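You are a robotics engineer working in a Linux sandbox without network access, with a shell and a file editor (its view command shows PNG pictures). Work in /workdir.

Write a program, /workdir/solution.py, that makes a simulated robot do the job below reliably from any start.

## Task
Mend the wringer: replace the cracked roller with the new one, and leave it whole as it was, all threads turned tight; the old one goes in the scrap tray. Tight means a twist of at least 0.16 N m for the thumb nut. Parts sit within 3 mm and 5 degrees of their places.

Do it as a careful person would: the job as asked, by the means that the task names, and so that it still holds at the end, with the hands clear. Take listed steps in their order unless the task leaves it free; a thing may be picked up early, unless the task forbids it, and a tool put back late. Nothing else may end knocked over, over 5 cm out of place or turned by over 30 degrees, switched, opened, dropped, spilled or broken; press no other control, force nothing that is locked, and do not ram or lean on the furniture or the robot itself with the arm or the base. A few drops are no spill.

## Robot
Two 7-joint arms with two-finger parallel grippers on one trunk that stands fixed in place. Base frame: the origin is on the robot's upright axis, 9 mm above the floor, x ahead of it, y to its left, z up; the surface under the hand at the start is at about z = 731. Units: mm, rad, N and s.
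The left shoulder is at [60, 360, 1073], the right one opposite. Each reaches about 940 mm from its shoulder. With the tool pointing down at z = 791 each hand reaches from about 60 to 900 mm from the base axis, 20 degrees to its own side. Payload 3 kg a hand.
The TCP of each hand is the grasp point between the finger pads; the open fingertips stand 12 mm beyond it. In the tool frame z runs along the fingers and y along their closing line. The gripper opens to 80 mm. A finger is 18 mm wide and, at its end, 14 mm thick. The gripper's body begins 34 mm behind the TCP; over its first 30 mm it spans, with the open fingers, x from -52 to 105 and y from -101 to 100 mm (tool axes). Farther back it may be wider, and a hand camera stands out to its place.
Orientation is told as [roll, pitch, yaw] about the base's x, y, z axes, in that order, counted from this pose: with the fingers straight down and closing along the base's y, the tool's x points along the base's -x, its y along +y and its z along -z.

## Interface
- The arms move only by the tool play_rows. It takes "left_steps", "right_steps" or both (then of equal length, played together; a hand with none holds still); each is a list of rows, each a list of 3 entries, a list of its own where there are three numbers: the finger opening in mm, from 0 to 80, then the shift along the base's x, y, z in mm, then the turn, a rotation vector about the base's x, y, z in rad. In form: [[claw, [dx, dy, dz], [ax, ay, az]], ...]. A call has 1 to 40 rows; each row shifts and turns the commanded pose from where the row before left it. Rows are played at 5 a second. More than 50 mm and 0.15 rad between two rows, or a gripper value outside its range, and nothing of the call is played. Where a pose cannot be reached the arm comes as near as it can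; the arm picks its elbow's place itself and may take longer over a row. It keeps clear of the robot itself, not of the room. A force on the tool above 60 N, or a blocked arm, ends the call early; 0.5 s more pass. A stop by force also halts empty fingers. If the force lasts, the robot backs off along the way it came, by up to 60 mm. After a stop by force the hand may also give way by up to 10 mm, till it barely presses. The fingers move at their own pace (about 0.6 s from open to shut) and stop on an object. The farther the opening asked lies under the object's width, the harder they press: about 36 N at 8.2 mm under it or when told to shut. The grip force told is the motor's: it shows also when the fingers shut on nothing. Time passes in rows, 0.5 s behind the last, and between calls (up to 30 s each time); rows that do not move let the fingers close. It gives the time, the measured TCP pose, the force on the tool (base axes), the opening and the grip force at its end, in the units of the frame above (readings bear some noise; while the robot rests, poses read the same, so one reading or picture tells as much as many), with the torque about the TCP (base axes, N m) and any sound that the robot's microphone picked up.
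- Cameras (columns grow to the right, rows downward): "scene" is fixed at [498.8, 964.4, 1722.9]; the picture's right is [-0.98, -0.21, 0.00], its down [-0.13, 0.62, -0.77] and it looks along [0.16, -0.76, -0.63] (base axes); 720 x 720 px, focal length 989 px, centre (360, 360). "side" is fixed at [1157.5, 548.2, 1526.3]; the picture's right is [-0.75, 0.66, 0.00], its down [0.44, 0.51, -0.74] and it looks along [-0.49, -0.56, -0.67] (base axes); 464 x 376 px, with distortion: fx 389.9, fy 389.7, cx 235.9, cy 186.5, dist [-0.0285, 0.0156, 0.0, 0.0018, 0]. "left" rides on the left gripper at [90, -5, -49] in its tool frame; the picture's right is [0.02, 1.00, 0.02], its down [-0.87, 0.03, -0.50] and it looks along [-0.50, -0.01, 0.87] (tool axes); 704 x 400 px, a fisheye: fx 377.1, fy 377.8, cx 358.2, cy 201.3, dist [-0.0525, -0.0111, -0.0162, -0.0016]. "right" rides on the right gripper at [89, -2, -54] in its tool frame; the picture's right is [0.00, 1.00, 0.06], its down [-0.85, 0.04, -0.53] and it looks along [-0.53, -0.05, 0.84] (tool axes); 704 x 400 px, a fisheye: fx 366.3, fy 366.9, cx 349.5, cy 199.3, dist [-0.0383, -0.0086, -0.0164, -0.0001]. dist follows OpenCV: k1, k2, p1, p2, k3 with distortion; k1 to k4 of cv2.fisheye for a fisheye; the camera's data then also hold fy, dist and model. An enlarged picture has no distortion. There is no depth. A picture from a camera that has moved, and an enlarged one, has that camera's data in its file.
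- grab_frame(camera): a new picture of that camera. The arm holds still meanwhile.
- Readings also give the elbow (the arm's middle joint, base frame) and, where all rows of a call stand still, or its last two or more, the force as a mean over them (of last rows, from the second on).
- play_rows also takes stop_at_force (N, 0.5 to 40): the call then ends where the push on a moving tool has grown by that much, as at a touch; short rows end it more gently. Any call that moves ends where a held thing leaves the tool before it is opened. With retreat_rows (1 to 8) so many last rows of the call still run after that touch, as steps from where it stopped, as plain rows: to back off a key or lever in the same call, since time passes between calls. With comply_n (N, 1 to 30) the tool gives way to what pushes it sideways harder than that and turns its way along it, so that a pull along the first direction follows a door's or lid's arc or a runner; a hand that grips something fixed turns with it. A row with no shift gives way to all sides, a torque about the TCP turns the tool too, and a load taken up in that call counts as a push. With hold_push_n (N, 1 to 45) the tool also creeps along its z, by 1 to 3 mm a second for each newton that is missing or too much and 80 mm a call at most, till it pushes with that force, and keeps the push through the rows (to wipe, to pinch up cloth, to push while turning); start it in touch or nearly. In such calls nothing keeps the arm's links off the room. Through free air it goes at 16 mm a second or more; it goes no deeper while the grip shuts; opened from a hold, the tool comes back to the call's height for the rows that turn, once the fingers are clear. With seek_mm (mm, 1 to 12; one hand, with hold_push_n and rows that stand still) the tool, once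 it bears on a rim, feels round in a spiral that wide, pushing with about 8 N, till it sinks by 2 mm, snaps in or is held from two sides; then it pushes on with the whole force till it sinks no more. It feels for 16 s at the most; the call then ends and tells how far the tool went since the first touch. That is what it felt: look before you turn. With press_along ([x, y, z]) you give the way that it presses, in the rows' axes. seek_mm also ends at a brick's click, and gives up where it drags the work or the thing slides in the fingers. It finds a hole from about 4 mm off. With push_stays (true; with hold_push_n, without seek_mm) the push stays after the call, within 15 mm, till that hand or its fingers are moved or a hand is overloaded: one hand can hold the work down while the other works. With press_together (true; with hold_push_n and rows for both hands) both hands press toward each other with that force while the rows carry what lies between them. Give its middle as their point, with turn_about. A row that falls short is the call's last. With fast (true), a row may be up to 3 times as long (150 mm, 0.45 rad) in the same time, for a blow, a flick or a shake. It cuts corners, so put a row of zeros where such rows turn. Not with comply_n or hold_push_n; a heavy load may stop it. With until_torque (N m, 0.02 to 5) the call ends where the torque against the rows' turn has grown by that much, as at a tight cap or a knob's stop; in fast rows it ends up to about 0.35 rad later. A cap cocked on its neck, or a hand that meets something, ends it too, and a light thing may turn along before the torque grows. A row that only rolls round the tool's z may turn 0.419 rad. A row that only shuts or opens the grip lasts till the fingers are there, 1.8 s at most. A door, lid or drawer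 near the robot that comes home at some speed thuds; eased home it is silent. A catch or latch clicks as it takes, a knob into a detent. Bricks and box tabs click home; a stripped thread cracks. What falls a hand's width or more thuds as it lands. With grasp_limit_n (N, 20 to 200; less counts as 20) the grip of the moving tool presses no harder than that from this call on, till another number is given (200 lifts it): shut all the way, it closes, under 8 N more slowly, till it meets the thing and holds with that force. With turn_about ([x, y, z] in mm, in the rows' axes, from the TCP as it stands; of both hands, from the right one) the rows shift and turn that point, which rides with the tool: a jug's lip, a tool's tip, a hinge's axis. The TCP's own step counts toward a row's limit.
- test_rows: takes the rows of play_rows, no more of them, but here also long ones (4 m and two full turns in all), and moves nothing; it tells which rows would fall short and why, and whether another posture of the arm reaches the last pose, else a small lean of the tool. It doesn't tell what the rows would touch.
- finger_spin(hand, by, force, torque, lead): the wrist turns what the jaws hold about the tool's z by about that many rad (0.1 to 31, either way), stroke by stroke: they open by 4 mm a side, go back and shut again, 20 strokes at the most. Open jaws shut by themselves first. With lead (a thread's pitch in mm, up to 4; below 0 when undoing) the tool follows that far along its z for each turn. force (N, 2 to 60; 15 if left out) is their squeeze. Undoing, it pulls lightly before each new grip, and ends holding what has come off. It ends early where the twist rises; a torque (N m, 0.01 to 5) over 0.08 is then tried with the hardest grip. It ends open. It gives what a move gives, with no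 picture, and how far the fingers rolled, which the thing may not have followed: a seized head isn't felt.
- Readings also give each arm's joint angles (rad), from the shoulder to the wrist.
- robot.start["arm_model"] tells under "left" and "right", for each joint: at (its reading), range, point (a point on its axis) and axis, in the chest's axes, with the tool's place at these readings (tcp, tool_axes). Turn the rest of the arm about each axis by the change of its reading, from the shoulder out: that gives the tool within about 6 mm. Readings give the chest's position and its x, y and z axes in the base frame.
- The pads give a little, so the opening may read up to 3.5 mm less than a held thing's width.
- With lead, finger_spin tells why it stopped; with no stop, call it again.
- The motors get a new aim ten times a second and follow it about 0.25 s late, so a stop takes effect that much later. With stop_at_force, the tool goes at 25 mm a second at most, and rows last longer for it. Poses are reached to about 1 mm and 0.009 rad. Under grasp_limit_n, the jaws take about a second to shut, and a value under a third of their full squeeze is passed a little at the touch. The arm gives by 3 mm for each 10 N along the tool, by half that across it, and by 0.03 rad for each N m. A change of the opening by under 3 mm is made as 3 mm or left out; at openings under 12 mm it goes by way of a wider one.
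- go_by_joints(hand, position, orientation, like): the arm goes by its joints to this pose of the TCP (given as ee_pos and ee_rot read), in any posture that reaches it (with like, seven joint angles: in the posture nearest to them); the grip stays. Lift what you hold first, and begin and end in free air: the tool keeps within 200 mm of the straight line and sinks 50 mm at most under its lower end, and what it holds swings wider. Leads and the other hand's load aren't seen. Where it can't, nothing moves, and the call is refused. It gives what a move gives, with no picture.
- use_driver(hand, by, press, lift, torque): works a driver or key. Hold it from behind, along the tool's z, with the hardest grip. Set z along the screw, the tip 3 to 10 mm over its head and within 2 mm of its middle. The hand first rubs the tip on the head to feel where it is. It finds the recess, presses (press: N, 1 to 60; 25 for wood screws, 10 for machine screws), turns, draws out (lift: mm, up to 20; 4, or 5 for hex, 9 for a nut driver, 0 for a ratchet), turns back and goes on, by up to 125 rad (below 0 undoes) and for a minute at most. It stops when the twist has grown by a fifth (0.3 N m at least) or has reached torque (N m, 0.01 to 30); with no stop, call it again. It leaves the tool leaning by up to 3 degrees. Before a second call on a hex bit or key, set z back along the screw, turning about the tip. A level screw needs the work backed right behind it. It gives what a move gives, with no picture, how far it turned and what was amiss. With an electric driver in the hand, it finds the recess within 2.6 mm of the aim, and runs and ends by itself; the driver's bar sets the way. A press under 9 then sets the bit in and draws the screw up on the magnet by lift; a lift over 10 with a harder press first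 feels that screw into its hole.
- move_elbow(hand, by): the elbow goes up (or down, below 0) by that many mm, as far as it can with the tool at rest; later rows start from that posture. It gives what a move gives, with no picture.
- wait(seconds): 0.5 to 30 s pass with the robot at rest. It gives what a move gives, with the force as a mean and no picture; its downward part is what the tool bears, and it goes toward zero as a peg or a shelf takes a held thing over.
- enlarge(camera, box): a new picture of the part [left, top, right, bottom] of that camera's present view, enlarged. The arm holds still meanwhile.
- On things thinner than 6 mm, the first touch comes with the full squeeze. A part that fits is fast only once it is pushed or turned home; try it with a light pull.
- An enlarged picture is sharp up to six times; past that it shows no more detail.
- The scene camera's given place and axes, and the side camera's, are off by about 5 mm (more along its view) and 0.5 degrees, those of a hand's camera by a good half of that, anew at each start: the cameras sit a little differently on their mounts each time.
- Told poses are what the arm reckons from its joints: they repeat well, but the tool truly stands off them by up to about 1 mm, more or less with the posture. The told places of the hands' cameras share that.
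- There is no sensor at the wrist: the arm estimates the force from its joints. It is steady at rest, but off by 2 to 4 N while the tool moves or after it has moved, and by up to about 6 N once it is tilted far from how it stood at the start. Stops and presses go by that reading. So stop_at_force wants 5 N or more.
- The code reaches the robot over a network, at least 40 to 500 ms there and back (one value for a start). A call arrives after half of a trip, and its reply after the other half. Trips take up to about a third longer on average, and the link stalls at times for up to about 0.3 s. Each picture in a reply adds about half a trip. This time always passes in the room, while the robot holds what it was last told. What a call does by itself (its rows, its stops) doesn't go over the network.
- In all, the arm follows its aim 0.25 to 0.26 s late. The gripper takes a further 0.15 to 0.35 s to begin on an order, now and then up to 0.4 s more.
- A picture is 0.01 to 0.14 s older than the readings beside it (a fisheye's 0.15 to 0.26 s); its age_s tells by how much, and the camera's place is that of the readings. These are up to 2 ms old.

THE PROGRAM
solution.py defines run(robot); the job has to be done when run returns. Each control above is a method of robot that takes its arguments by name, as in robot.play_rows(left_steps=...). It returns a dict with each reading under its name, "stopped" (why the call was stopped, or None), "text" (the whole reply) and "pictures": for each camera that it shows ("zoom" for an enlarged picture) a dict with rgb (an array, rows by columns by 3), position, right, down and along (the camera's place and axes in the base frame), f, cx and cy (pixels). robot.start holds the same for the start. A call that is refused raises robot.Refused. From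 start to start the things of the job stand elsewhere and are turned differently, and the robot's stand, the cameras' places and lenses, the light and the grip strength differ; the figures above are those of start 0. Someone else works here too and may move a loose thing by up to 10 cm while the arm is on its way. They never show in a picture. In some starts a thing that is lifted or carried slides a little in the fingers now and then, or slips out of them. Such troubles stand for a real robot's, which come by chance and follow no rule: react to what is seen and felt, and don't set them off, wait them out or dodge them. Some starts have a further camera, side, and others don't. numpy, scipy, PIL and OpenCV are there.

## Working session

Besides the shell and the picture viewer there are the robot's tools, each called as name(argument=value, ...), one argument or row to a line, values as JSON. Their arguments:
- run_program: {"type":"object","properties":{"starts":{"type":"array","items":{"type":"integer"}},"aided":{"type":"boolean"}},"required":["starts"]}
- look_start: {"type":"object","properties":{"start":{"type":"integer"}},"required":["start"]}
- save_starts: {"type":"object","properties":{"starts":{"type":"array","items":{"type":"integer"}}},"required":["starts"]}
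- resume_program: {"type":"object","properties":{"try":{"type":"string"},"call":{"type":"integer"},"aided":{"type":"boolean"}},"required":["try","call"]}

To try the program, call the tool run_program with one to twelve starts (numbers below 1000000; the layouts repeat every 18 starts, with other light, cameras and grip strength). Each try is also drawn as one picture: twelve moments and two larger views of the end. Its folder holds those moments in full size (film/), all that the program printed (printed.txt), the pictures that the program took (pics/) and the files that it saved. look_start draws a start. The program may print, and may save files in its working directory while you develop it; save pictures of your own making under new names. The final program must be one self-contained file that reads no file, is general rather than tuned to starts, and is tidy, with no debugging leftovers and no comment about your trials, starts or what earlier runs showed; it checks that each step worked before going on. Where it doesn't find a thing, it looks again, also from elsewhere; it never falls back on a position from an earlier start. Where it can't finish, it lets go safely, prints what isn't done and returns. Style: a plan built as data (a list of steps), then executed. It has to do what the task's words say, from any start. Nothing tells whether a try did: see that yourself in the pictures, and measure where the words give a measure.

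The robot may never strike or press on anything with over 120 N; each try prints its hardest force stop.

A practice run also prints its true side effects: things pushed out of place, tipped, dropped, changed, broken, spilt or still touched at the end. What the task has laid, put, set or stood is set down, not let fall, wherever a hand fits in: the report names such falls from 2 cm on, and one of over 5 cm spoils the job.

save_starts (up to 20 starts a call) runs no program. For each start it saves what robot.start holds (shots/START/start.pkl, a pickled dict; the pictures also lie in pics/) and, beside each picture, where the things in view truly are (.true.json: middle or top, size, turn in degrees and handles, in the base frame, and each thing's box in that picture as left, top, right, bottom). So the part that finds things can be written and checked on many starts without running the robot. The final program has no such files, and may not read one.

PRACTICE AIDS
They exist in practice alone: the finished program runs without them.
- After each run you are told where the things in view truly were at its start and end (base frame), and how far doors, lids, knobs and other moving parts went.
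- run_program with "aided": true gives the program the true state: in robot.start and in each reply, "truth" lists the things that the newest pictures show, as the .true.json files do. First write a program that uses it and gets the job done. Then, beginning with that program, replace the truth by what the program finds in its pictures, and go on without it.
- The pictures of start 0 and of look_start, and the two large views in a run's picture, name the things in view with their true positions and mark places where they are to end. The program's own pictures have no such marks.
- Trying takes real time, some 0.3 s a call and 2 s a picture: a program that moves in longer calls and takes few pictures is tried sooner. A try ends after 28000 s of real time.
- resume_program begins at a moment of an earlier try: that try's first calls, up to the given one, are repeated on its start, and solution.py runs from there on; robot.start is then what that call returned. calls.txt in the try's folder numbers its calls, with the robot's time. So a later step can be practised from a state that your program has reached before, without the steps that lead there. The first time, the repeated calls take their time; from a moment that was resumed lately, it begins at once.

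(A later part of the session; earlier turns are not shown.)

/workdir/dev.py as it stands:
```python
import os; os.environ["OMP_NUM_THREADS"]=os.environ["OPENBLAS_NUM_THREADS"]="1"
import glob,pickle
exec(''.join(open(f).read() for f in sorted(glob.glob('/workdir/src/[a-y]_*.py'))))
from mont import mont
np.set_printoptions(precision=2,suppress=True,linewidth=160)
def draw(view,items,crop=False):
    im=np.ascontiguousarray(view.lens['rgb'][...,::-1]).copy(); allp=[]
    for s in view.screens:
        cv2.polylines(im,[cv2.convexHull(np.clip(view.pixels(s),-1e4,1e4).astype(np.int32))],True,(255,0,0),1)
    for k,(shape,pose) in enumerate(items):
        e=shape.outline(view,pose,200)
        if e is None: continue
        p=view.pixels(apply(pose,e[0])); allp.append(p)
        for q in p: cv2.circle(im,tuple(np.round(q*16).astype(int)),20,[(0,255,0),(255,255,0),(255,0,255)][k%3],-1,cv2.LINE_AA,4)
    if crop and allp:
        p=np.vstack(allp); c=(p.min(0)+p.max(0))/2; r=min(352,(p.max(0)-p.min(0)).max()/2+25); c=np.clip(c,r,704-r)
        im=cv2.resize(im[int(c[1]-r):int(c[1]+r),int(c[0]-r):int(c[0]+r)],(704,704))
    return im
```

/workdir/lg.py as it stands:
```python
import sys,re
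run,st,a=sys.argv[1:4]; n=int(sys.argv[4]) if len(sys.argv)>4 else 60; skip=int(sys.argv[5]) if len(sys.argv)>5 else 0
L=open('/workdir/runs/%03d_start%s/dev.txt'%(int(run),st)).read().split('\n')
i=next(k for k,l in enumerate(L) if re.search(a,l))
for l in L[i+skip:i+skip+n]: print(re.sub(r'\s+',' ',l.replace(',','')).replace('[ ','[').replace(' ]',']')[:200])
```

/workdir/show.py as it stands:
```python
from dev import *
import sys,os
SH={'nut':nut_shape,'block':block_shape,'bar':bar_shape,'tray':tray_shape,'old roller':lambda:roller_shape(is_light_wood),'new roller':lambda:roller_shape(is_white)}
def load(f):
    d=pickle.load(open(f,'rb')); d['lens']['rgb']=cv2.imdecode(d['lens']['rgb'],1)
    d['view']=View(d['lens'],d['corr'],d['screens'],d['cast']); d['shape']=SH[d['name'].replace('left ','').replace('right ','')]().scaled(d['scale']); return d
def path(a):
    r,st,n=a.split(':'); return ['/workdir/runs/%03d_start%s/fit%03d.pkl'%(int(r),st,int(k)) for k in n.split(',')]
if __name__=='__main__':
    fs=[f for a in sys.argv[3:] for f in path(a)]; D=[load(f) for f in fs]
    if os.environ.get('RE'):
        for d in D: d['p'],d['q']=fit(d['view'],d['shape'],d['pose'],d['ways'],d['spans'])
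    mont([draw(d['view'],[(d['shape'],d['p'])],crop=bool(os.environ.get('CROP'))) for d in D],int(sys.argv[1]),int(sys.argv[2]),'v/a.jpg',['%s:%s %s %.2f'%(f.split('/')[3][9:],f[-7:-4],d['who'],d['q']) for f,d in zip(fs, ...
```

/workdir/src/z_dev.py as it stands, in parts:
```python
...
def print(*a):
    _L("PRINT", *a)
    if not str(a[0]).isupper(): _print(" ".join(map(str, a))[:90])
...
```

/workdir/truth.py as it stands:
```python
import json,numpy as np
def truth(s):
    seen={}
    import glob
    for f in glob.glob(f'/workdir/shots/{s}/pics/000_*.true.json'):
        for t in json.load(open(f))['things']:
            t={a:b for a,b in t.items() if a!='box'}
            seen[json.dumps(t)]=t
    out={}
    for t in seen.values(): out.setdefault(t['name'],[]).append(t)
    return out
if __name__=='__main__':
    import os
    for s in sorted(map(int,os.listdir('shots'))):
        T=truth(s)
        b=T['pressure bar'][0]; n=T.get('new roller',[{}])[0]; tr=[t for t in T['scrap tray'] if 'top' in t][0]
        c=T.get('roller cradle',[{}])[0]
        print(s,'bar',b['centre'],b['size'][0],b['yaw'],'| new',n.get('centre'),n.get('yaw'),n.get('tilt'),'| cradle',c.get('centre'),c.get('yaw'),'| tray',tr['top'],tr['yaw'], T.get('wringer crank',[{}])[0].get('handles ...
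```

```bash
cd /workdir
echo S5; python lg.py 015 5 'stopped in' 1 | cut -c1-420; python lg.py 015 5 'STEP find' 16 | cut -c1-150; echo S9;  grep -B3 -m1 'PRINT find' runs/015_start9/dev.txt | cut -c1-330; echo S8; grep -B5 -m1 'PRINT find' runs/015_start8/dev.txt | cut -c1-250
```

```text
S5
 c26 t44.2 l 1 move [772.9 70.5 952.1] [0.009 -0.012 -1.157] F [-0.8 0.6 -0.3] Tz 0.13 w 15.1 0.1 stopped in row 1 (left hand): the held thing left the tool; the commanded pose is now the measured one
STEP find wringer call 0 t None
 c2 t3.8 r 8 move [399.7 -470.4 1083.1] [0.0 -0.002 0.0] F [0.8 0.1 -0.7] Tz 0.08 w 79.9 0.1
 c3 t7.0 l 11 move [766.0 48.9 1018.3] [-0.002 0.002 -1.161] F [0.7 0.5 -0.3] Tz -0.06 w 69.9 0.0
FIT 1 sight_nut left nut q=0.54 d=[-11.65 -4.26 -18.28] [0. 0. 0.] at [772.67 69.12 905.48] err [2.67 -4.88 -9.44] tilt 0 yaw -90.0/89 0.4s
 c6 t10.0 l 4 move [774.4 64.7 959.5] [-0.002 0.002 -1.159] F [-0.2 0.2 -1.0] Tz 0.09 w 69.9 0.0
FIT 2 sight_nut left nut q=0.79 d=[0.38 0.18 2.12] [0. 0. 0.] at [772.51 69.5 907.6] err [2.51 -4.5 -7.32] tilt 0 yaw -90.0/89 0.4s
 c9 t15.8 l 18 move [772.7 69.3 955.3] [-0.002 0.004 3.027] F [-0.3 1.0 0.4] Tz 0.13 w 69.9 0.2
 c10 t17.8 l 7 feel [772.6 69.2 931.7] [0.0 0.004 3.027] F [-0.3 0.7 -0.6] Tz 0.1 w 69.9 0.2
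FIT 3 sight_nut left nut q=0.79 d=[4.42 6.75 0.87] [0. 0. 0.] at [765.87 74.09 908.47] err [-4.13 0.09 -6.45] tilt 0 yaw -90.0/89 0.4s
 c13 t26.4 l 32 move [767.3 74.6 954.9] [-0.003 0.002 0.933] F [-0.8 0.4 0.2] Tz 0.06 w 69.9 0.0
 c14 t28.4 l 7 feel [766.9 74.7 930.7] [-0.002 0.002 0.932] F [1.1 -0.2 0.0] Tz 0.16 w 69.9 0.0
FIT 4 sight_nut left nut q=0.76 d=[4.02 -7.34 -0.39] [0. 0. 0.] at [773.31 77.92 908.08] err [3.31 3.92 -6.84] tilt 0 yaw -90.0/89 0.4s
 c17 t34.0 l 17 move [774.5 79.5 961.3] [0.0 0.002 -1.159] F [0.7 0.4 -0.1] Tz 0.06 w 69.9 0.1
 c19 t35.8 l 1 move [773.1 78.2 959.6] [0.0 0.002 -1.157] F [-0.5 -0.3 -1.6] Tz 0.1 w 69.9 0.1
 c20 t38.2 l 9 feel [773.8 77.6 926.9] [0.0 0.002 -1.157] F [-0.5 0.9 -0.5] Tz 0.13 w 69.9 0.0
FIT 5 sight_nut left nut q=0.71 d=[-8.42 0.35 -0.08] [0. 0. 0.] at [772.75 69.51 908.01] err [2.75 -4.49 -6.91] tilt 0 yaw -90.0/89 0.3s
S9
FIT 5 sight_nut left nut q=0.61 d=[ 1.86 -3.26  0.21] [ 0.  0. -0.] at [774.06  -7.78 915.76] err [ 0.06  4.22 -6.16] tilt 0 yaw -97.0/85 0.3s
 c23 t37.0 l 2 jaws [765.3, -7.0, 933.9] [0.002, -0.349, -0.501] F [-0.6, -1.8, 1.6] Tz 0.06 w 27.9 31.8
 c24 t38.0 l 1 move [778.1, -11.5, 947.8] [0.003, -0.349, -0.506] F [0.4, -1.5, 1.6] Tz 0.14 w 15.1 0.1 stopped in row 1 (left hand): the held thing left the tool; the commanded pose is now the measured one
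PRINT find wringer: the left hand was stopped on its way
S8
 c40 t72.6 r 18 move [769.7, -291.2, 956.0] [-0.002, -0.003, 0.881] F [2.1, 0.6, 1.9] Tz -0.04 w 70.0 0.0
FIT 10 sight_nut right nut q=0.70 d=[-9.4   3.9   0.11] [ 0.  0. -0.] at [ 764.25 -300.96  936.27] err [ 0.25 -5.96 12.35] tilt 0 yaw -96.0/85 0.3s
 c43 t76.1 r 2 jaws [769.6, -291.4, 955.8] [-0.002, -0.003, 0.881] F [2.0, 0.7, 2.0] Tz -0.03 w 15.4 0.0
 c44 t77.1 r 1 move [764.4, -296.0, 967.2] [-0.002, -0.003, 0.881] F [1.3, 1.0, 0.3] Tz -0.07 w 15.4 0.0
 c45 t81.6 r 19 feel [765.0, -295.7, 941.1] [-0.002, -0.005, 0.881] F [2.9, 2.5, 4.8] Tz 0.3 w 15.4 0.1
PRINT find wringer: the right nut is not to be felt
```

```bash
cd /workdir; python -c "
from truth import truth; import os
print(truth(0)['wringer crank'][0]); print({str([v for k,v in truth(int(s))['wringer crank'][0].items() if k not in('centre','size','yaw','box','foot_top_z','handles','handle')])[:80] for s in os.listdir('shots')})" | cut -c1-700; echo S8; python lg.py 015 8 'STEP scrap' 14 | grep -E 'FIT|PRINT' | cut -c1-170;  grep 'FIT.*tray' runs/015_start8/dev.txt | cut -c1-120; tail -7 runs/015_start8/dev.txt | cut -c1-150; echo S15; grep -B5 -m1 'PRINT remove' runs/015_start15/dev.txt | cut -c1-200;  python lg.py 015 15 'STEP tighten left' 32 | grep -o 'Tz.*' | cut -c1-24 | tr '\n' ';'
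```

```text
{'name': 'wringer crank', 'centre': [779.0, -158.0, 805.0], 'handles': [[760.0, -338.0, 851.0]], 'moves': 'turns', 'axis': [-0.1, -0.99, 0.0], 'pivot': [780.0, -141.0, 801.0], 'now': -0.0, 'shut_open': [0.0, 360.0]}
S8
FIT 58 check_grip old roller q=0.78 d=[0. -0.12 -1.04] [-0. 0. 0.49] at [780.98 -146.52 846.69] err [-0.02 0.48 -1.31] tilt 10 yaw -96.0/84 0.3s
FIT 59 fit_lying tray q=0.40 d=[-13.16 8.66 0.] [0. 0. 0.46] at [618.98 -416.26 734.18] 0.3s
FIT 60 fit_lying tray q=0.01 d=[-0.76 -7.6 0.] [0. 0. 2.17] at [617.31 -502.2 734.18] 0.3s
FIT 61 fit_lying tray q=0.08 d=[-1.25 -1.25 0.] [0. 0. 0.11] at [650.99 -311.46 734.18] 0.3s
FIT 62 fit_lying tray q=0.02 d=[15.15 17.61 0.] [0. 0. 4.17] at [535.91 -298.24 734.18] 0.3s
FIT 63 fit_lying tray q=0.03 d=[-14.61 8.17 0.] [0. 0. 4.96] at [662.09 -321.58 734.18] 0.3s
FIT 41 fit_lying tray q=0.91 d=[-0.89  0.71  0.  ] [0.   0.   0.79] at [ 619.14 -420.74  734.18]  0.3s
FIT 59 fit_lying tray q=0.40 d=[-13.16   8.66   0.  ] [0.   0.   0.46] at [ 618.98 -416.26  734.18]  0.3s
FIT 60 fit_lying tray q=0.01 d=[-0.76 -7.6   0.  ] [0.   0.   2.17] at [ 617.31 -502.2   734.18]  0.3s
FIT 61 fit_lying tray q=0.08 d=[-1.25 -1.25  0.  ] [0.   0.   0.11] at [ 650.99 -311.46  734.18]  0.3s
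FIT 62 fit_lying tray q=0.02 d=[15.15 17.61  0.  ] [0.   0.   4.17] at [ 535.91 -298.24  734.18]  0.3s
FIT 63 fit_lying tray q=0.03 d=[-14.61   8.17   0.  ] [0.   0.   4.96] at [ 662.09 -321.58  734.18]  0.3s
FIT 64 fit_lying tray q=0.09 d=[-10.21  -0.21   0.  ] [0.  0.  4.8] at [ 754.94 -337.36  734.18]  0.3s
FIT 65 fit_lying tray q=0.06 d=[-2.24 10.4   0.  ] [0.   0.   1.28] at [ 684.4  -560.91  734.18]  0.3s
FIT 66 fit_lying tray q=0.02 d=[9.44 0.94 0.  ] [ 0.    0.   -0.54] at [1027.32 -698.96  734.18]  0.3s
FIT 67 fit_lying tray q=0.07 d=[2.64 5.87 0.  ] [ 0.    0.   -9.04] at [ 704.12 -612.39  734.18]  0.3s
FIT 68 fit_lying tray q=0.29 d=[-2.43 15.61  0.  ] [ 0.    0.   -5.83] at [ 569.4  -412.5   734.18]  0.4s
FIT 69 fit_lying tray q=0.02 d=[31.31 17.27  0.  ] [ 0.    0.   -5.77] at [ 562.6  -478.76  734.18]  0.3s
FIT 70 fit_lying tray q=0.03 d=[-4.77 -1.64  0.  ] [0.   0.   1.84] at [ 606.66 -319.77  734.18]  0.4s
FIT 71 fit_lying tray q=0.38 d=[-12.98   9.19   0.  ] [0.   0.   0.17] at [ 618.49 -415.98  734.18]  0.3s
FIT 72 fit_lying tray q=0.02 d=[-4.4  -7.48  0.  ] [0.   0.   2.17] at [ 616.5  -505.75  734.18]  0.3s
FIT 73 fit_lying tray q=0.05 d=[-10.61   2.6    0.  ] [0.   0.   2.33] at [ 645.42 -319.92  734.18]  0.3s
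FIT 74 fit_lying tray q=0.01 d=[15.03 16.14  0.  ] [0.   0.   3.38] at [ 536.4  -296.85  734.18]  0.3s
FIT 75 fit_lying tray q=0.03 d=[-15.62   8.08   0.  ] [0.   0.   4.85] at [ 663.09 -321.74  734.18]  0.3s
FIT 76 fit_lying tray q=0.09 d=[-11.85  -0.81   0.  ] [0.   0.   4.91] at [ 756.68 -337.2   734.18]  0.3s
FIT 77 fit_lying tray q=0.07 d=[-2.01  9.76  0.  ] [ 0.    0.   -2.49] at [ 685.14 -556.4   734.18]  0.3s
FIT 78 fit_lying tray q=0.08 d=[19.44 -9.34  0.  ] [ 0.    0.   -1.71] at [ 716.73 -436.9   734.18]  0.3s
FIT 79 fit_lying tray q=0.02 d=[-14.75   4.73   0.  ] [ 0.    0.   -5.19] at [1000.11 -719.29  734.18]  0.3s
FIT 80 fit_lying tray q=0.09 d=[ 3.17 11.28  0.  ] [ 0.    0.   -9.15] at [ 698.7  -611.88  734.18]  0.3s
FIT 81 fit_lying tray q=0.29 d=[-2.61 15.94  0.  ] [ 0.    0.   -5.98] at [ 569.07 -412.68  734.18]  0.3s
FIT 82 fit_lying tray q=0.06 d=[28.13 17.93  0.  ] [ 0.    0.   -5.84] at [ 561.94 -481.95  734.18]  0.3s
FIT 83 fit_lying tray q=0.02 d=[-20.15 -28.39   0.  ] [  0.     0.   -10.78] at [ 633.48 -335.02  734.18]  0.3s
FIT 84 fit_lying tray q=0.40 d=[-13.05   9.09   0.  ] [0.   0.   0.07] at [ 618.58 -416.07  734.18]  0.3s
FIT 85 fit_lying tray q=0.02 d=[-5.22 -3.97  0.  ] [0.   0.   1.99] at [ 612.89 -505.88  734.18]  0.4s
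FIT 86 fit_lying tray q=0.10 d=[-10.58  10.15   0.  ] [ 0.    0.   -0.18] at [ 638.01 -318.45  734.18]  0.3s
FIT 87 fit_lying tray q=0.02 d=[ 4.45 -3.76  0.  ] [0.   0.   0.73] at [ 559.45 -313.76  734.18]  0.3s
FIT 88 fit_lying tray q=0.02 d=[ 1.92 -1.6   0.  ] [0.   0.   1.86] at [ 656.92 -311.6   734.18]  0.4s
FIT 89 fit_lying tray q=0.09 d=[-3.7   2.68  0.  ] [0.   0.   2.89] at [ 753.13 -333.32  734.18]  0.3s
FIT 90 fit_lying tray q=0.03 d=[ 0.04 -5.11  0.  ] [ 0.    0.   -1.93] at [ 700.08 -550.6   734.18]  0.4s
FIT 91 fit_lying tray q=0.02 d=[-11.87   1.66   0.  ] [ 0.    0.   -2.49] at [1004.22 -725.23  734.18]  0.4s
FIT 92 fit_lying tray q=0.04 d=[  1.53 -34.88   0.  ] [ 0.    0.   -6.31] at [ 759.88 -613.32  734.18]  0.3s
FIT 93 fit_lying tray q=0.30 d=[-1.09 14.83  0.  ] [ 0.    0.   -5.53] at [ 575.17 -411.15  734.18]  0.4s
FIT 94 fit_lying tray q=0.04 d=[32.57 15.94  0.  ] [ 0.    0.   -5.54] at [ 568.91 -477.5   734.18]  0.3s
FIT 95 fit_lying tray q=0.07 d=[ -3.78 -12.21   0.  ] [0.   0.   0.04] at [ 636.26 -326.04  734.18]  0.4s
FIT 96 fit_lying tray q=0.83 d=[-6.44  4.07  0.  ] [0.   0.   0.13] at [ 619.78 -415.54  734.18]  0.3s
FIT 97 fit_lying tray q=0.83 d=[-6.69  4.55  0.  ] [0.   0.   0.12] at [ 619.25 -415.69  734.18]  0.3s
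FIT 98 fit_lying tray q=0.83 d=[-6.69  4.5   0.  ] [0.   0.   0.09] at [ 619.3  -415.71  734.18]  0.3s
 c541 t961.0 r 8 feel [403.8, -510.3, 731.9] [0.0, 0.002, 1.452] F [1.5, 0.3, -2.4] Tz -0.05 w 37.4 65.7
 c542 t962.5 r 2 jaws [404.0, -510.0, 731.6] [0.0, 0.002, 1.452] F [1.0, 0.6, 0.8] Tz -0.01 w 53.2 0.1 heard: thud, thud
 c543 t963.6 r 2 move [404.3, -510.1, 776.0] [0.002, 0.0, 1.452] F [0.9, 1.2, 0.9] Tz -0.17 w 53.2 0.1
 c545 t965.6 r 1 move [404.3, -509.9, 779.1] [0.0, 0.0, 1.452] F [0.6, 0.9, 0.7] Tz -0.31 w 53.2 0.1
 c546 t970.2 r 18 move [399.0, -469.5, 1083.7] [-0.002, -0.004, -0.003] F [1.6, -0.3, 0.7] Tz -0.15 w 53.2 0.2
PRINT Not done: scrap old roller, install new roller, install left block, install right block, install bar, run down right nut, run down left nut, tig
END 970.2
S15
 c187 t410.3 l 25 feel [765.7, 114.9, 801.0] [0.004, -0.345, -0.337] F [-1.1, 0.3, 1.2] Tz 0.07 w 27.5 50.8
FIT 61 check_grip left nut q=0.72 d=[ 0.66  0.02 -0.35] [ 0.   -0.43 -0.  ] at [765.93 114.43 792.58] err [ 0.94 -0.57 -0.32] tilt 0 yaw -16.0/-19 0.3s
 c190 t414.2 l 3 move [765.4, 114.3, 775.8] [0.004, -0.345, -0.337] F [-2.1, 0.0, -0.3] Tz -0.06 w 27.5 51.2
 c191 t415.8 l 12 feel [764.9, 114.9, 773.7] [-0.004, -0.34, -0.332] F [-2.9, -0.3, 0.4] Tz 0.06 w 27.5 50.9 stopped in row 4 (left hand): the force on the tool changed by as much as was asked; the co
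SET_DOWN left nut 8.9
PRINT remove left nut: something is under the left nut
Tz -0.08 w 42.2 0.0;Tz 0.07 w 42.2 0.1;Tz 0.06 w 42.2 0.2;Tz 0.06 w 42.2 0.1;Tz 0.06 w 27.2 29.2;Tz -0.03 w 27.2 29.1;Tz 0.14 w 27.2 29.3;Tz 0.12 w 27.2 28.6;Tz -0.04 w 27.2 29.1;Tz -0.08 w 27.2 29.3;Tz -0.02 w 27.2 29.0;Tz 0.04 w 27.2 28.7;Tz 0.14 w 27.2 28.8;Tz 0.12 w 39.1 0.1;Tz -0.08 w 39.1 0.0;Tz -0.12 w 27.2 27.8;Tz -0.24 w 27.2 27.8;Tz -0.28 w 27.2 27.8;Tz -0.21 w 27.2 28.2;Tz -0.24 w 27.2 27.6;Tz -0.19 w 27.2 27.3;Tz -0.17 w 27.2 27.1;Tz -0.22 w 27.2 27.6;Tz -0.21 w 27.2 27.4;Tz -0.17 w 39.1 0.1;Tz 0.15 w 39.1 0.0;Tz -0.07 w 27.2 27.7;Tz -0.02 w 27.2 27.5;Tz 0.01 w 27.2 27.8;Tz 0.04 w 27.2 28.2;Tz 0.06 w 27.2 27.5;Traceback (most recent call last):
  File "<string>", line 3, in <module>
    print(truth(0)['wringer crank'][0]); print({str([v for k,v in truth(int(s))['wringer crank'][0].items() if k not in('centre','size','yaw','box','foot_top_z','handles','handle')])[:80] for s in os.listdir('shots')})
                                                                  ~~~~~~~~~~~~~^^^^^^^^^^^^^^^^^
KeyError: 'wringer crank'
```

```bash
cd /workdir; python -c "
from truth import truth; import os
print({c['now'] for s in os.listdir('shots') for c in truth(int(s)).get('wringer crank',[])})"; grep -E 'STEP|^W ' runs/015_start15/dev.txt | cut -c1-150 | sed 's/STEP //' | tr '\n' ';'; echo; grep -E 'FIT.*fit_lying new roller' runs/015_start15/dev.txt | awk '{print $2,$6}' | tr '\n' ' '; echo; grep -E '^(FREE_PLACE left nut|SLIDE_IN)' runs/015_start15/dev.txt;  python lg.py 015 15 'PRINT tighten left' 40 | grep -o 'Tz.*' | cut -c4-22 | tr '\n' ';'; python show.py 4 330 15:15:13,15,17,61
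```

```text
{-0.0}
find wringer call 0 t None;W [ 769.81 -129.81  749.32] 85.68143222052045 k 0.9503 [-2.42 -0.13 -4.19  0.01 -0.03  0.02] [ 1.85 -1.83 -2.56  0.07  0.05  0.  ];survey bench call 49 t 97.0;remove left nut call 104 t 211.7;remove right nut call 201 t 435.2;remove bar call 250 t 559.9;remove right block call 264 t 589.3;remove left block call 278 t 618.1;scrap old roller call 292 t 645.6;install new roller call 317 t 698.7;install left block call 384 t 855.5;install right block call 415 t 917.8;install bar call 433 t 955.3;run down right nut call 453 t 996.9;run down left nut call 497 t 1110.3;tighten left nut call 565 t 1286.0;tighten right nut call 677 t 1463.4;stand clear call 746 t 1583.7;
12 q=0.30 13 q=0.24 14 q=0.17 15 q=0.16 16 q=0.02 17 q=0.03 18 q=0.20 19 q=0.19 20 q=0.04 21 q=0.02 22 q=0.19 23 q=0.20 24 q=0.17 25 q=0.14 26 q=0.20 27 q=0.01 28 q=0.07 29 q=0.01 30 q=0.17 31 q=0.10 32 q=0.13 33 q=0.06 34 q=0.02 35 q=0.01 36 q=0.11 37 q=0.14 38 q=0.21 39 q=0.15 40 q=0.10 41 q=0.10 42 q=0.37 43 q=0.25 44 q=0.46 45 q=0.26 46 q=0.02 47 q=0.04 48 q=0.34 49 q=0.26 50 q=0.04 51 q=0.03 52 q=0.20 53 q=0.14 54 q=0.36 55 q=0.24 56 q=0.23 57 q=0.18 58 q=0.16 59 q=0.06 75 q=0.02 76 q=0.02 77 q=0.15 78 q=0.17 79 q=0.18 80 q=0.10 81 q=0.19 82 q=0.03 83 q=0.03 84 q=0.06 85 q=0.18 86 q=0.32 87 q=0.00 88 q=0.00 89 q=0.06 90 q=0.03 91 q=0.24 92 q=0.01 93 q=0.06 94 q=0.01 95 q=0.16 96 q=0.07 97 q=0.14 98 q=0.05 99 q=0.01 100 q=0.02 101 q=0.05 102 q=0.04 103 q=0.12 104 q=0.10 105 q=0.11 106 q=0.10 107 q=0.40 108 q=0.23 109 q=0.13 110 q=0.15 111 q=0.11 112 q=0.00 113 q=0.45 114 q=0.51 115 q=0.50 116 q=0.43 
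FREE_PLACE left nut [765.   115.   757.4    0.     0.    -0.33]
FREE_PLACE left nut [655.   -65.   757.4    0.     0.    -0.62]
SLIDE_IN new roller [-0.23  0.45  0.02  0.   -0.    0.  ]
SLIDE_IN left block [ 0.41  0.9   1.59 -0.    0.    0.  ]
SLIDE_IN left block [ 0.18 -0.41 -0.73 -0.01 -0.   -0.01]
SLIDE_IN right block [-0.16  0.04 -1.6   0.    0.   -0.01]
SLIDE_IN bar [-0.01  1.17 -0.83 -0.   -0.   -0.  ]
SLIDE_IN right nut [ 0.36  0.33  1.2   0.    0.   -0.  ]
SLIDE_IN left nut [ 0.22 -0.04  1.17 -0.   -0.   -0.  ]
-0.12 w 53.4 0.1;-0.18 w 53.4 0.1;-0.13 w 42.5 0.0;0.13 w 42.5 0.1;0.14 w 42.5 0.1;0.06 w 42.5 0.1;0.66 w 27.2 50.4;0.62 w 27.5 51.3;0.4 w 27.5 50.8;0.39 w 27.5 51.3;0.31 w 27.2 49.5;0.45 w 26.9 48.8;0.77 w 26.9 48.5;1.03 w 26.9 49.9;0.9 w 27.2 51.2;0.07 w 39.4 0.1;-0.19 w 70.4 0.2;0.07 w 70.4 0.1;0.07 w 70.4 0.1;-0.08 w 42.8 0.1;-0.03 w 42.8 0.0;-0.03 w 42.8 0.1;0.0 w 42.8 0.1;0.04 w 27.5 29.0;0.02 w 27.5 29.2;-0.1 w 27.5 29.6;0.04 w 27.5 29.2;0.11 w 27.5 29.5;0.06 w 27.5 29.0;0.1 w 27.5 29.4;0.01 w 27.5 29.4;0.0 w 27.5 29.3;0.0 w 39.8 0.0;-0.14 w 39.8 0.1;-0.02 w 27.5 27.5;0.02 w 27.5 27.6;-0.03 w 27.5 27.7;
```

View /workdir/v/a.jpg

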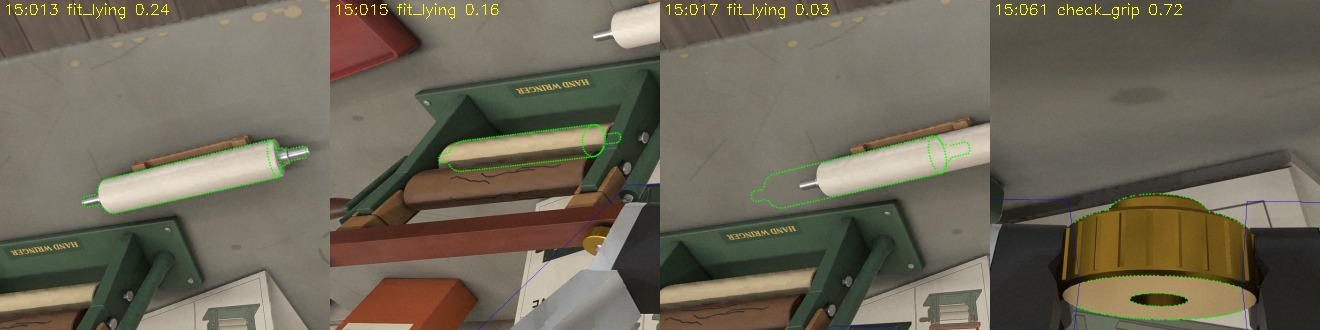

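```bash
cd /workdir
grep -E '^FIT (12|13|44|45|55|113|114) ' runs/015_start15/dev.txt | cut -c1-175; CROP=1 python show.py 2 620 15:15:13,45
```

```text
FIT 12 fit_lying new roller q=0.30 d=[ 1.71 -0.76  0.  ] [ 0.    0.   -0.82] at [680.75  91.71 768.23] err [ 0.75 -6.29 -5.77] tilt 0 yaw -90.0/90 0.5s
FIT 13 fit_lying new roller q=0.24 d=[2.04 2.76 6.63] [ 0.02 -2.92  1.23] at [678.    93.78 774.86] err [-2.   -4.22  0.86] tilt 0 yaw -90.0/91 1.3s
FIT 44 fit_lying new roller q=0.46 d=[-7.88 -1.33  0.  ] [ 0.   0.  -3.2] at [1022.77 -311.89  768.23] err [ 342.77 -409.89   -5.77] tilt 0 yaw -90.0/154 0.5s
FIT 45 fit_lying new roller q=0.26 d=[14.05 -4.37 12.93] [0.   1.32 0.1 ] at [1012.13 -301.72  781.16] err [ 332.13 -399.72    7.16] tilt 0 yaw -90.0/154 1.8s
FIT 55 fit_lying new roller q=0.24 d=[7.62 2.44 7.7 ] [ 0.   -1.89  0.58] at [677.53  94.93 775.93] err [-2.47 -3.07  1.93] tilt 0 yaw -90.0/90 1.5s
FIT 113 fit_lying new roller q=0.45 d=[ 1.42 -0.57  0.  ] [ 0.    0.   -0.84] at [680.56  91.43 768.23] err [ 0.56 -6.57 -5.77] tilt 1 yaw -90.0/90 0.5s
FIT 114 fit_lying new roller q=0.51 d=[6.6  2.09 6.17] [-0.    0.14 -0.06] at [678.52  98.04 774.4 ] err [-1.48  0.04  0.4 ] tilt 1 yaw -90.0/90 1.3s
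```

View /workdir/v/a.jpg

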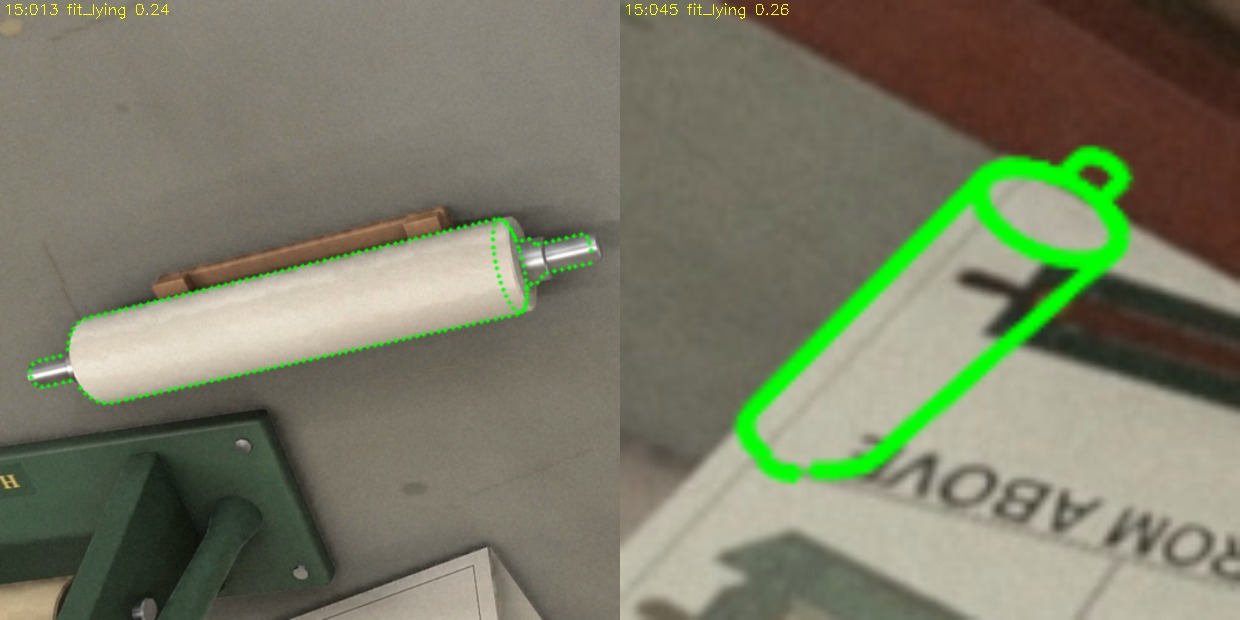

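```bash
cd /workdir; cat > t12.py <<'E'
import re,sys
L=open(sys.argv[1]+'/dev.txt').read().split('STEP ')
for s in L:
    if re.match(sys.argv[2],s):
        out=[];t0=0
        for l in s.split('\n'):
            m=re.match(r' c\d+ t(\S+) . (\d+) (\w+) .*Tz (\S+) w (\S+) (\S+)(.*)',l)
            if m:
                if m[3]=='swing': out.append('%s/%s/%.1fs%s'%(m[5],m[4],float(m[1])-t0,m[7][:40]))
                t0=float(m[1])
            elif l.startswith('PRINT'): out.append('|P|')
        print(s[:18],*out)
E
python t12.py runs/015_start15 '(remove|run down|tighten) right nut'; python t12.py runs/015_start9 '(run down|tighten) right nut'; grep -n 'play_rows' runs/015_start15/calls.txt | sed -n '380,381p' | cut -c1-400
```

```text
remove right nut c 27.5/0.02/3.5s 39.4/-0.04/3.5s 27.2/-0.04/3.6s 39.4/0.01/3.7s 27.2/-0.07/3.5s 39.4/-0.04/4.0s 27.2/0.1/3.5s 39.4/-0.1/3.5s 27.2/0.07/3.5s 39.4/-0.09/3.5s 27.2/-0.11/3.5s 39.1/-0.11/3.5s 27.2/-0.12/3.6s 39.1/-0.14/3.4s 27.2/0.03/3.5s 39.1/-0.11/3.5s 26.9/-0.07/3.6s 40.1/-0.09/3.5s 26.9/-0.05/3.5s 40.1/-0.01/3.4s 26.9/-0.24/3.5s
run down right nut 27.5/-0.18/3.9s 39.4/-0.2/3.3s 27.5/-0.01/4.0s 39.4/-0.23/3.8s 27.5/-0.31/3.8s 39.4/-0.2/3.4s 27.5/-0.09/3.9s 39.4/-0.11/3.4s 27.5/-0.04/4.1s 39.8/-0.18/3.5s 27.5/-0.12/3.7s 39.8/-0.14/3.5s 27.5/-0.14/3.8s 39.8/-0.03/3.3s 27.5/-0.03/4.0s 39.8/-0.16/3.4s 27.5/-0.02/3.9s
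tighten right nut  27.5/0.04/3.8s 39.8/-0.14/3.1s 27.5/-0.02/3.6s 39.4/-0.23/3.1s 27.5/0.15/3.8s 39.4/-0.22/3.1s 27.5/0.11/3.5s |P| 27.5/0.33/3.4s
run down right nut 28.3/0.1/3.2s 40.3/-0.01/3.2s 28.3/0.0/3.2s 40.1/0.04/3.2s 28.1/0.17/3.2s 41.0/0.08/3.1s 28.1/-0.01/3.2s 41.0/-0.1/3.4s 28.1/0.14/3.2s 41.0/-0.06/3.2s 28.1/0.01/3.2s 41.0/0.04/3.0s 28.1/0.1/3.2s 41.0/0.06/3.1s 28.3/0.25/3.4s
tighten right nut  28.4/0.61/3.0s
584:584 1318.7 s play_rows
585:585 1319.9 s play_rows
```

```bash
cd /workdir; for s in 4 9 8; do echo S$s; grep -B3 'PRINT.*slipped' runs/015_start$s/dev.txt | grep -v -e PRINT -e '^--' -e FIT | tr -d ',' | sed 's/; the commanded.*//; s/(.* hand)//' | cut -c1-165; done; echo S10; python lg.py 015 10 'STEP remove right block' 22 | grep -E 'FIT|FREE|SET|heard' | cut -c1-150;  python lg.py 015 10 'STEP install right block' 400 | grep -E 'CHOOSE|PRINT|q=0.[3-9]' | head -12 | cut -c1-150
```

```text
S4
 c198 t428.7 r 2 jaws [680.6 131.1 770.3] [-0.138 0.099 1.614] F [0.2 -0.8 5.0] Tz 0.21 w 38.1 60.8
 c200 t432.0 r 5 feel [683.3 132.0 799.6] [-0.148 0.089 1.611] F [-1.5 -1.2 2.6] Tz 0.11 w 0.0 46.4 stopped in row 5 : the held thing left the tool
 c344 t740.1 l 5 feel [774.9 213.5 782.9] [0.0 -0.001 -0.983] F [0.0 -1.1 -3.2] Tz -0.09 w 28.2 60.8
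 c345 t742.6 l 9 move [776.4 79.0 979.7] [0.002 0.002 -1.176] F [1.2 -0.8 -0.9] Tz -0.08 w 0.0 32.8 heard: thud stopped in row 9 : the held thing left the tool
 c366 t781.8 l 5 feel [773.1 145.5 783.7] [-0.002 -0.347 -1.178] F [-0.6 -1.3 -2.9] Tz 0.02 w 28.2 60.5
 c367 t783.9 l 8 move [774.9 108.3 985.6] [0.0 -0.349 -1.177] F [0.7 2.5 -3.0] Tz -0.07 w 0.0 45.0 heard: thud stopped in row 7 : the held thing left the tool
S9
 c382 t722.0 l 5 feel [654.5 23.5 769.0] [0.004 -0.347 -1.309] F [-2.0 -0.1 -1.4] Tz 0.11 w 28.3 32.1
 c383 t723.5 l 9 move [654.4 23.4 913.6] [0.005 -0.347 -1.309] F [-0.7 0.9 1.0] Tz -0.04 w 0.0 25.3 stopped in row 4 : the held thing left the tool
S8
 c325 t618.6 r 28 move [643.7 -196.0 783.8] [-0.002 -0.007 0.279] F [0.8 0.4 1.1] Tz 0.03 w 27.9 65.9
 c328 t621.6 r 3 move [644.3 -195.7 759.9] [-0.002 -0.007 0.279] F [1.8 1.0 2.5] Tz 0.15 w 17.2 0.2
S10
FIT 20 check_grip right block q=0.72 d=[0.53 0.51 -0.21] [-0. -0. -0.] at [789.86 -59.49 886.15] err [-0.21 0.5 0.05] tilt 2 yaw -83.0/97 0.4s
FREE_PLACE right block [795. -265. 771.73 0. 0. 1.69]
FIT 21 check_grip right block q=0.72 d=[-0.22 -0.17 0.12] [-0. -0.98 -0.] at [794.93 -266. 806.67] err [-0.2 0.25 -0.42] tilt 2 yaw -83.0/97 0.4s
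SET_DOWN right block -0.1
CHOOSE_GRASP right block right [0. 0. 11.05 0. -0.15 0.] True
FIT 42 fit_lying right block q=0.54 d=[0. -1.2 -4.33] [-2.07 0. 0.] at [844.87 -216.17 747.19] err [1.62 -0.39 0.19] tilt 90 yaw 168.0/168 0.4s
CHOOSE_GRASP right block right [0. 4.5 0. -1.21 1.21 1.21] False
FIT 50 fit_lying right block q=0.76 d=[0. 0.4 0.22] [0.01 0. -0.] at [844.56 -216.51 747.19] err [1.31 -0.74 0.19] tilt 90 yaw 168.0/168 0.4s
CHOOSE_GRASP right block right [0. 4.5 0. -1.21 -1.21 -1.21] False
FIT 51 fit_lying right block q=0.71 d=[0. -0.56 2.21] [-0.04 0. 0.] at [842.52 -215.5 747.19] err [-0.73 0.29 0.19] tilt 90 yaw 168.0/168 0.4s
CHOOSE_GRASP right block right [0. 4.5 0. -1.21 -1.21 -1.21] False
FIT 52 fit_lying right block q=0.68 d=[0. -0.15 -0.1] [0.06 0. -0.] at [842.65 -215.37 747.19] err [-0.6 0.4 0.19] tilt 90 yaw 168.0/168 0.4s
CHOOSE_GRASP right block right [0. 4.5 0. -1.21 1.21 1.21] False
FIT 53 fit_lying right block q=0.79 d=[0. 0.86 -2.12] [-0.03 0. 0.] at [844.53 -216.67 747.19] err [1.28 -0.89 0.19] tilt 90 yaw 168.0/168 0.3s
CHOOSE_GRASP right block right [0. 4.5 0. -1.21 1.21 1.21] False
FIT 54 fit_lying right block q=0.77 d=[0. 0.19 0.04] [0.08 0. -0.] at [844.45 -216.85 747.19] err [1.2 -1.09 0.19] tilt 90 yaw 168.0/168 0.4s
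```

```bash
cd /workdir && wc -l src/*.py
```

```text
  125 src/a_geometry.py
  280 src/b_vision.py
   80 src/c_parts.py
  205 src/d_arm.py
  165 src/e_things.py
  640 src/f_job.py
   64 src/z_dev.py
 1559 total
```

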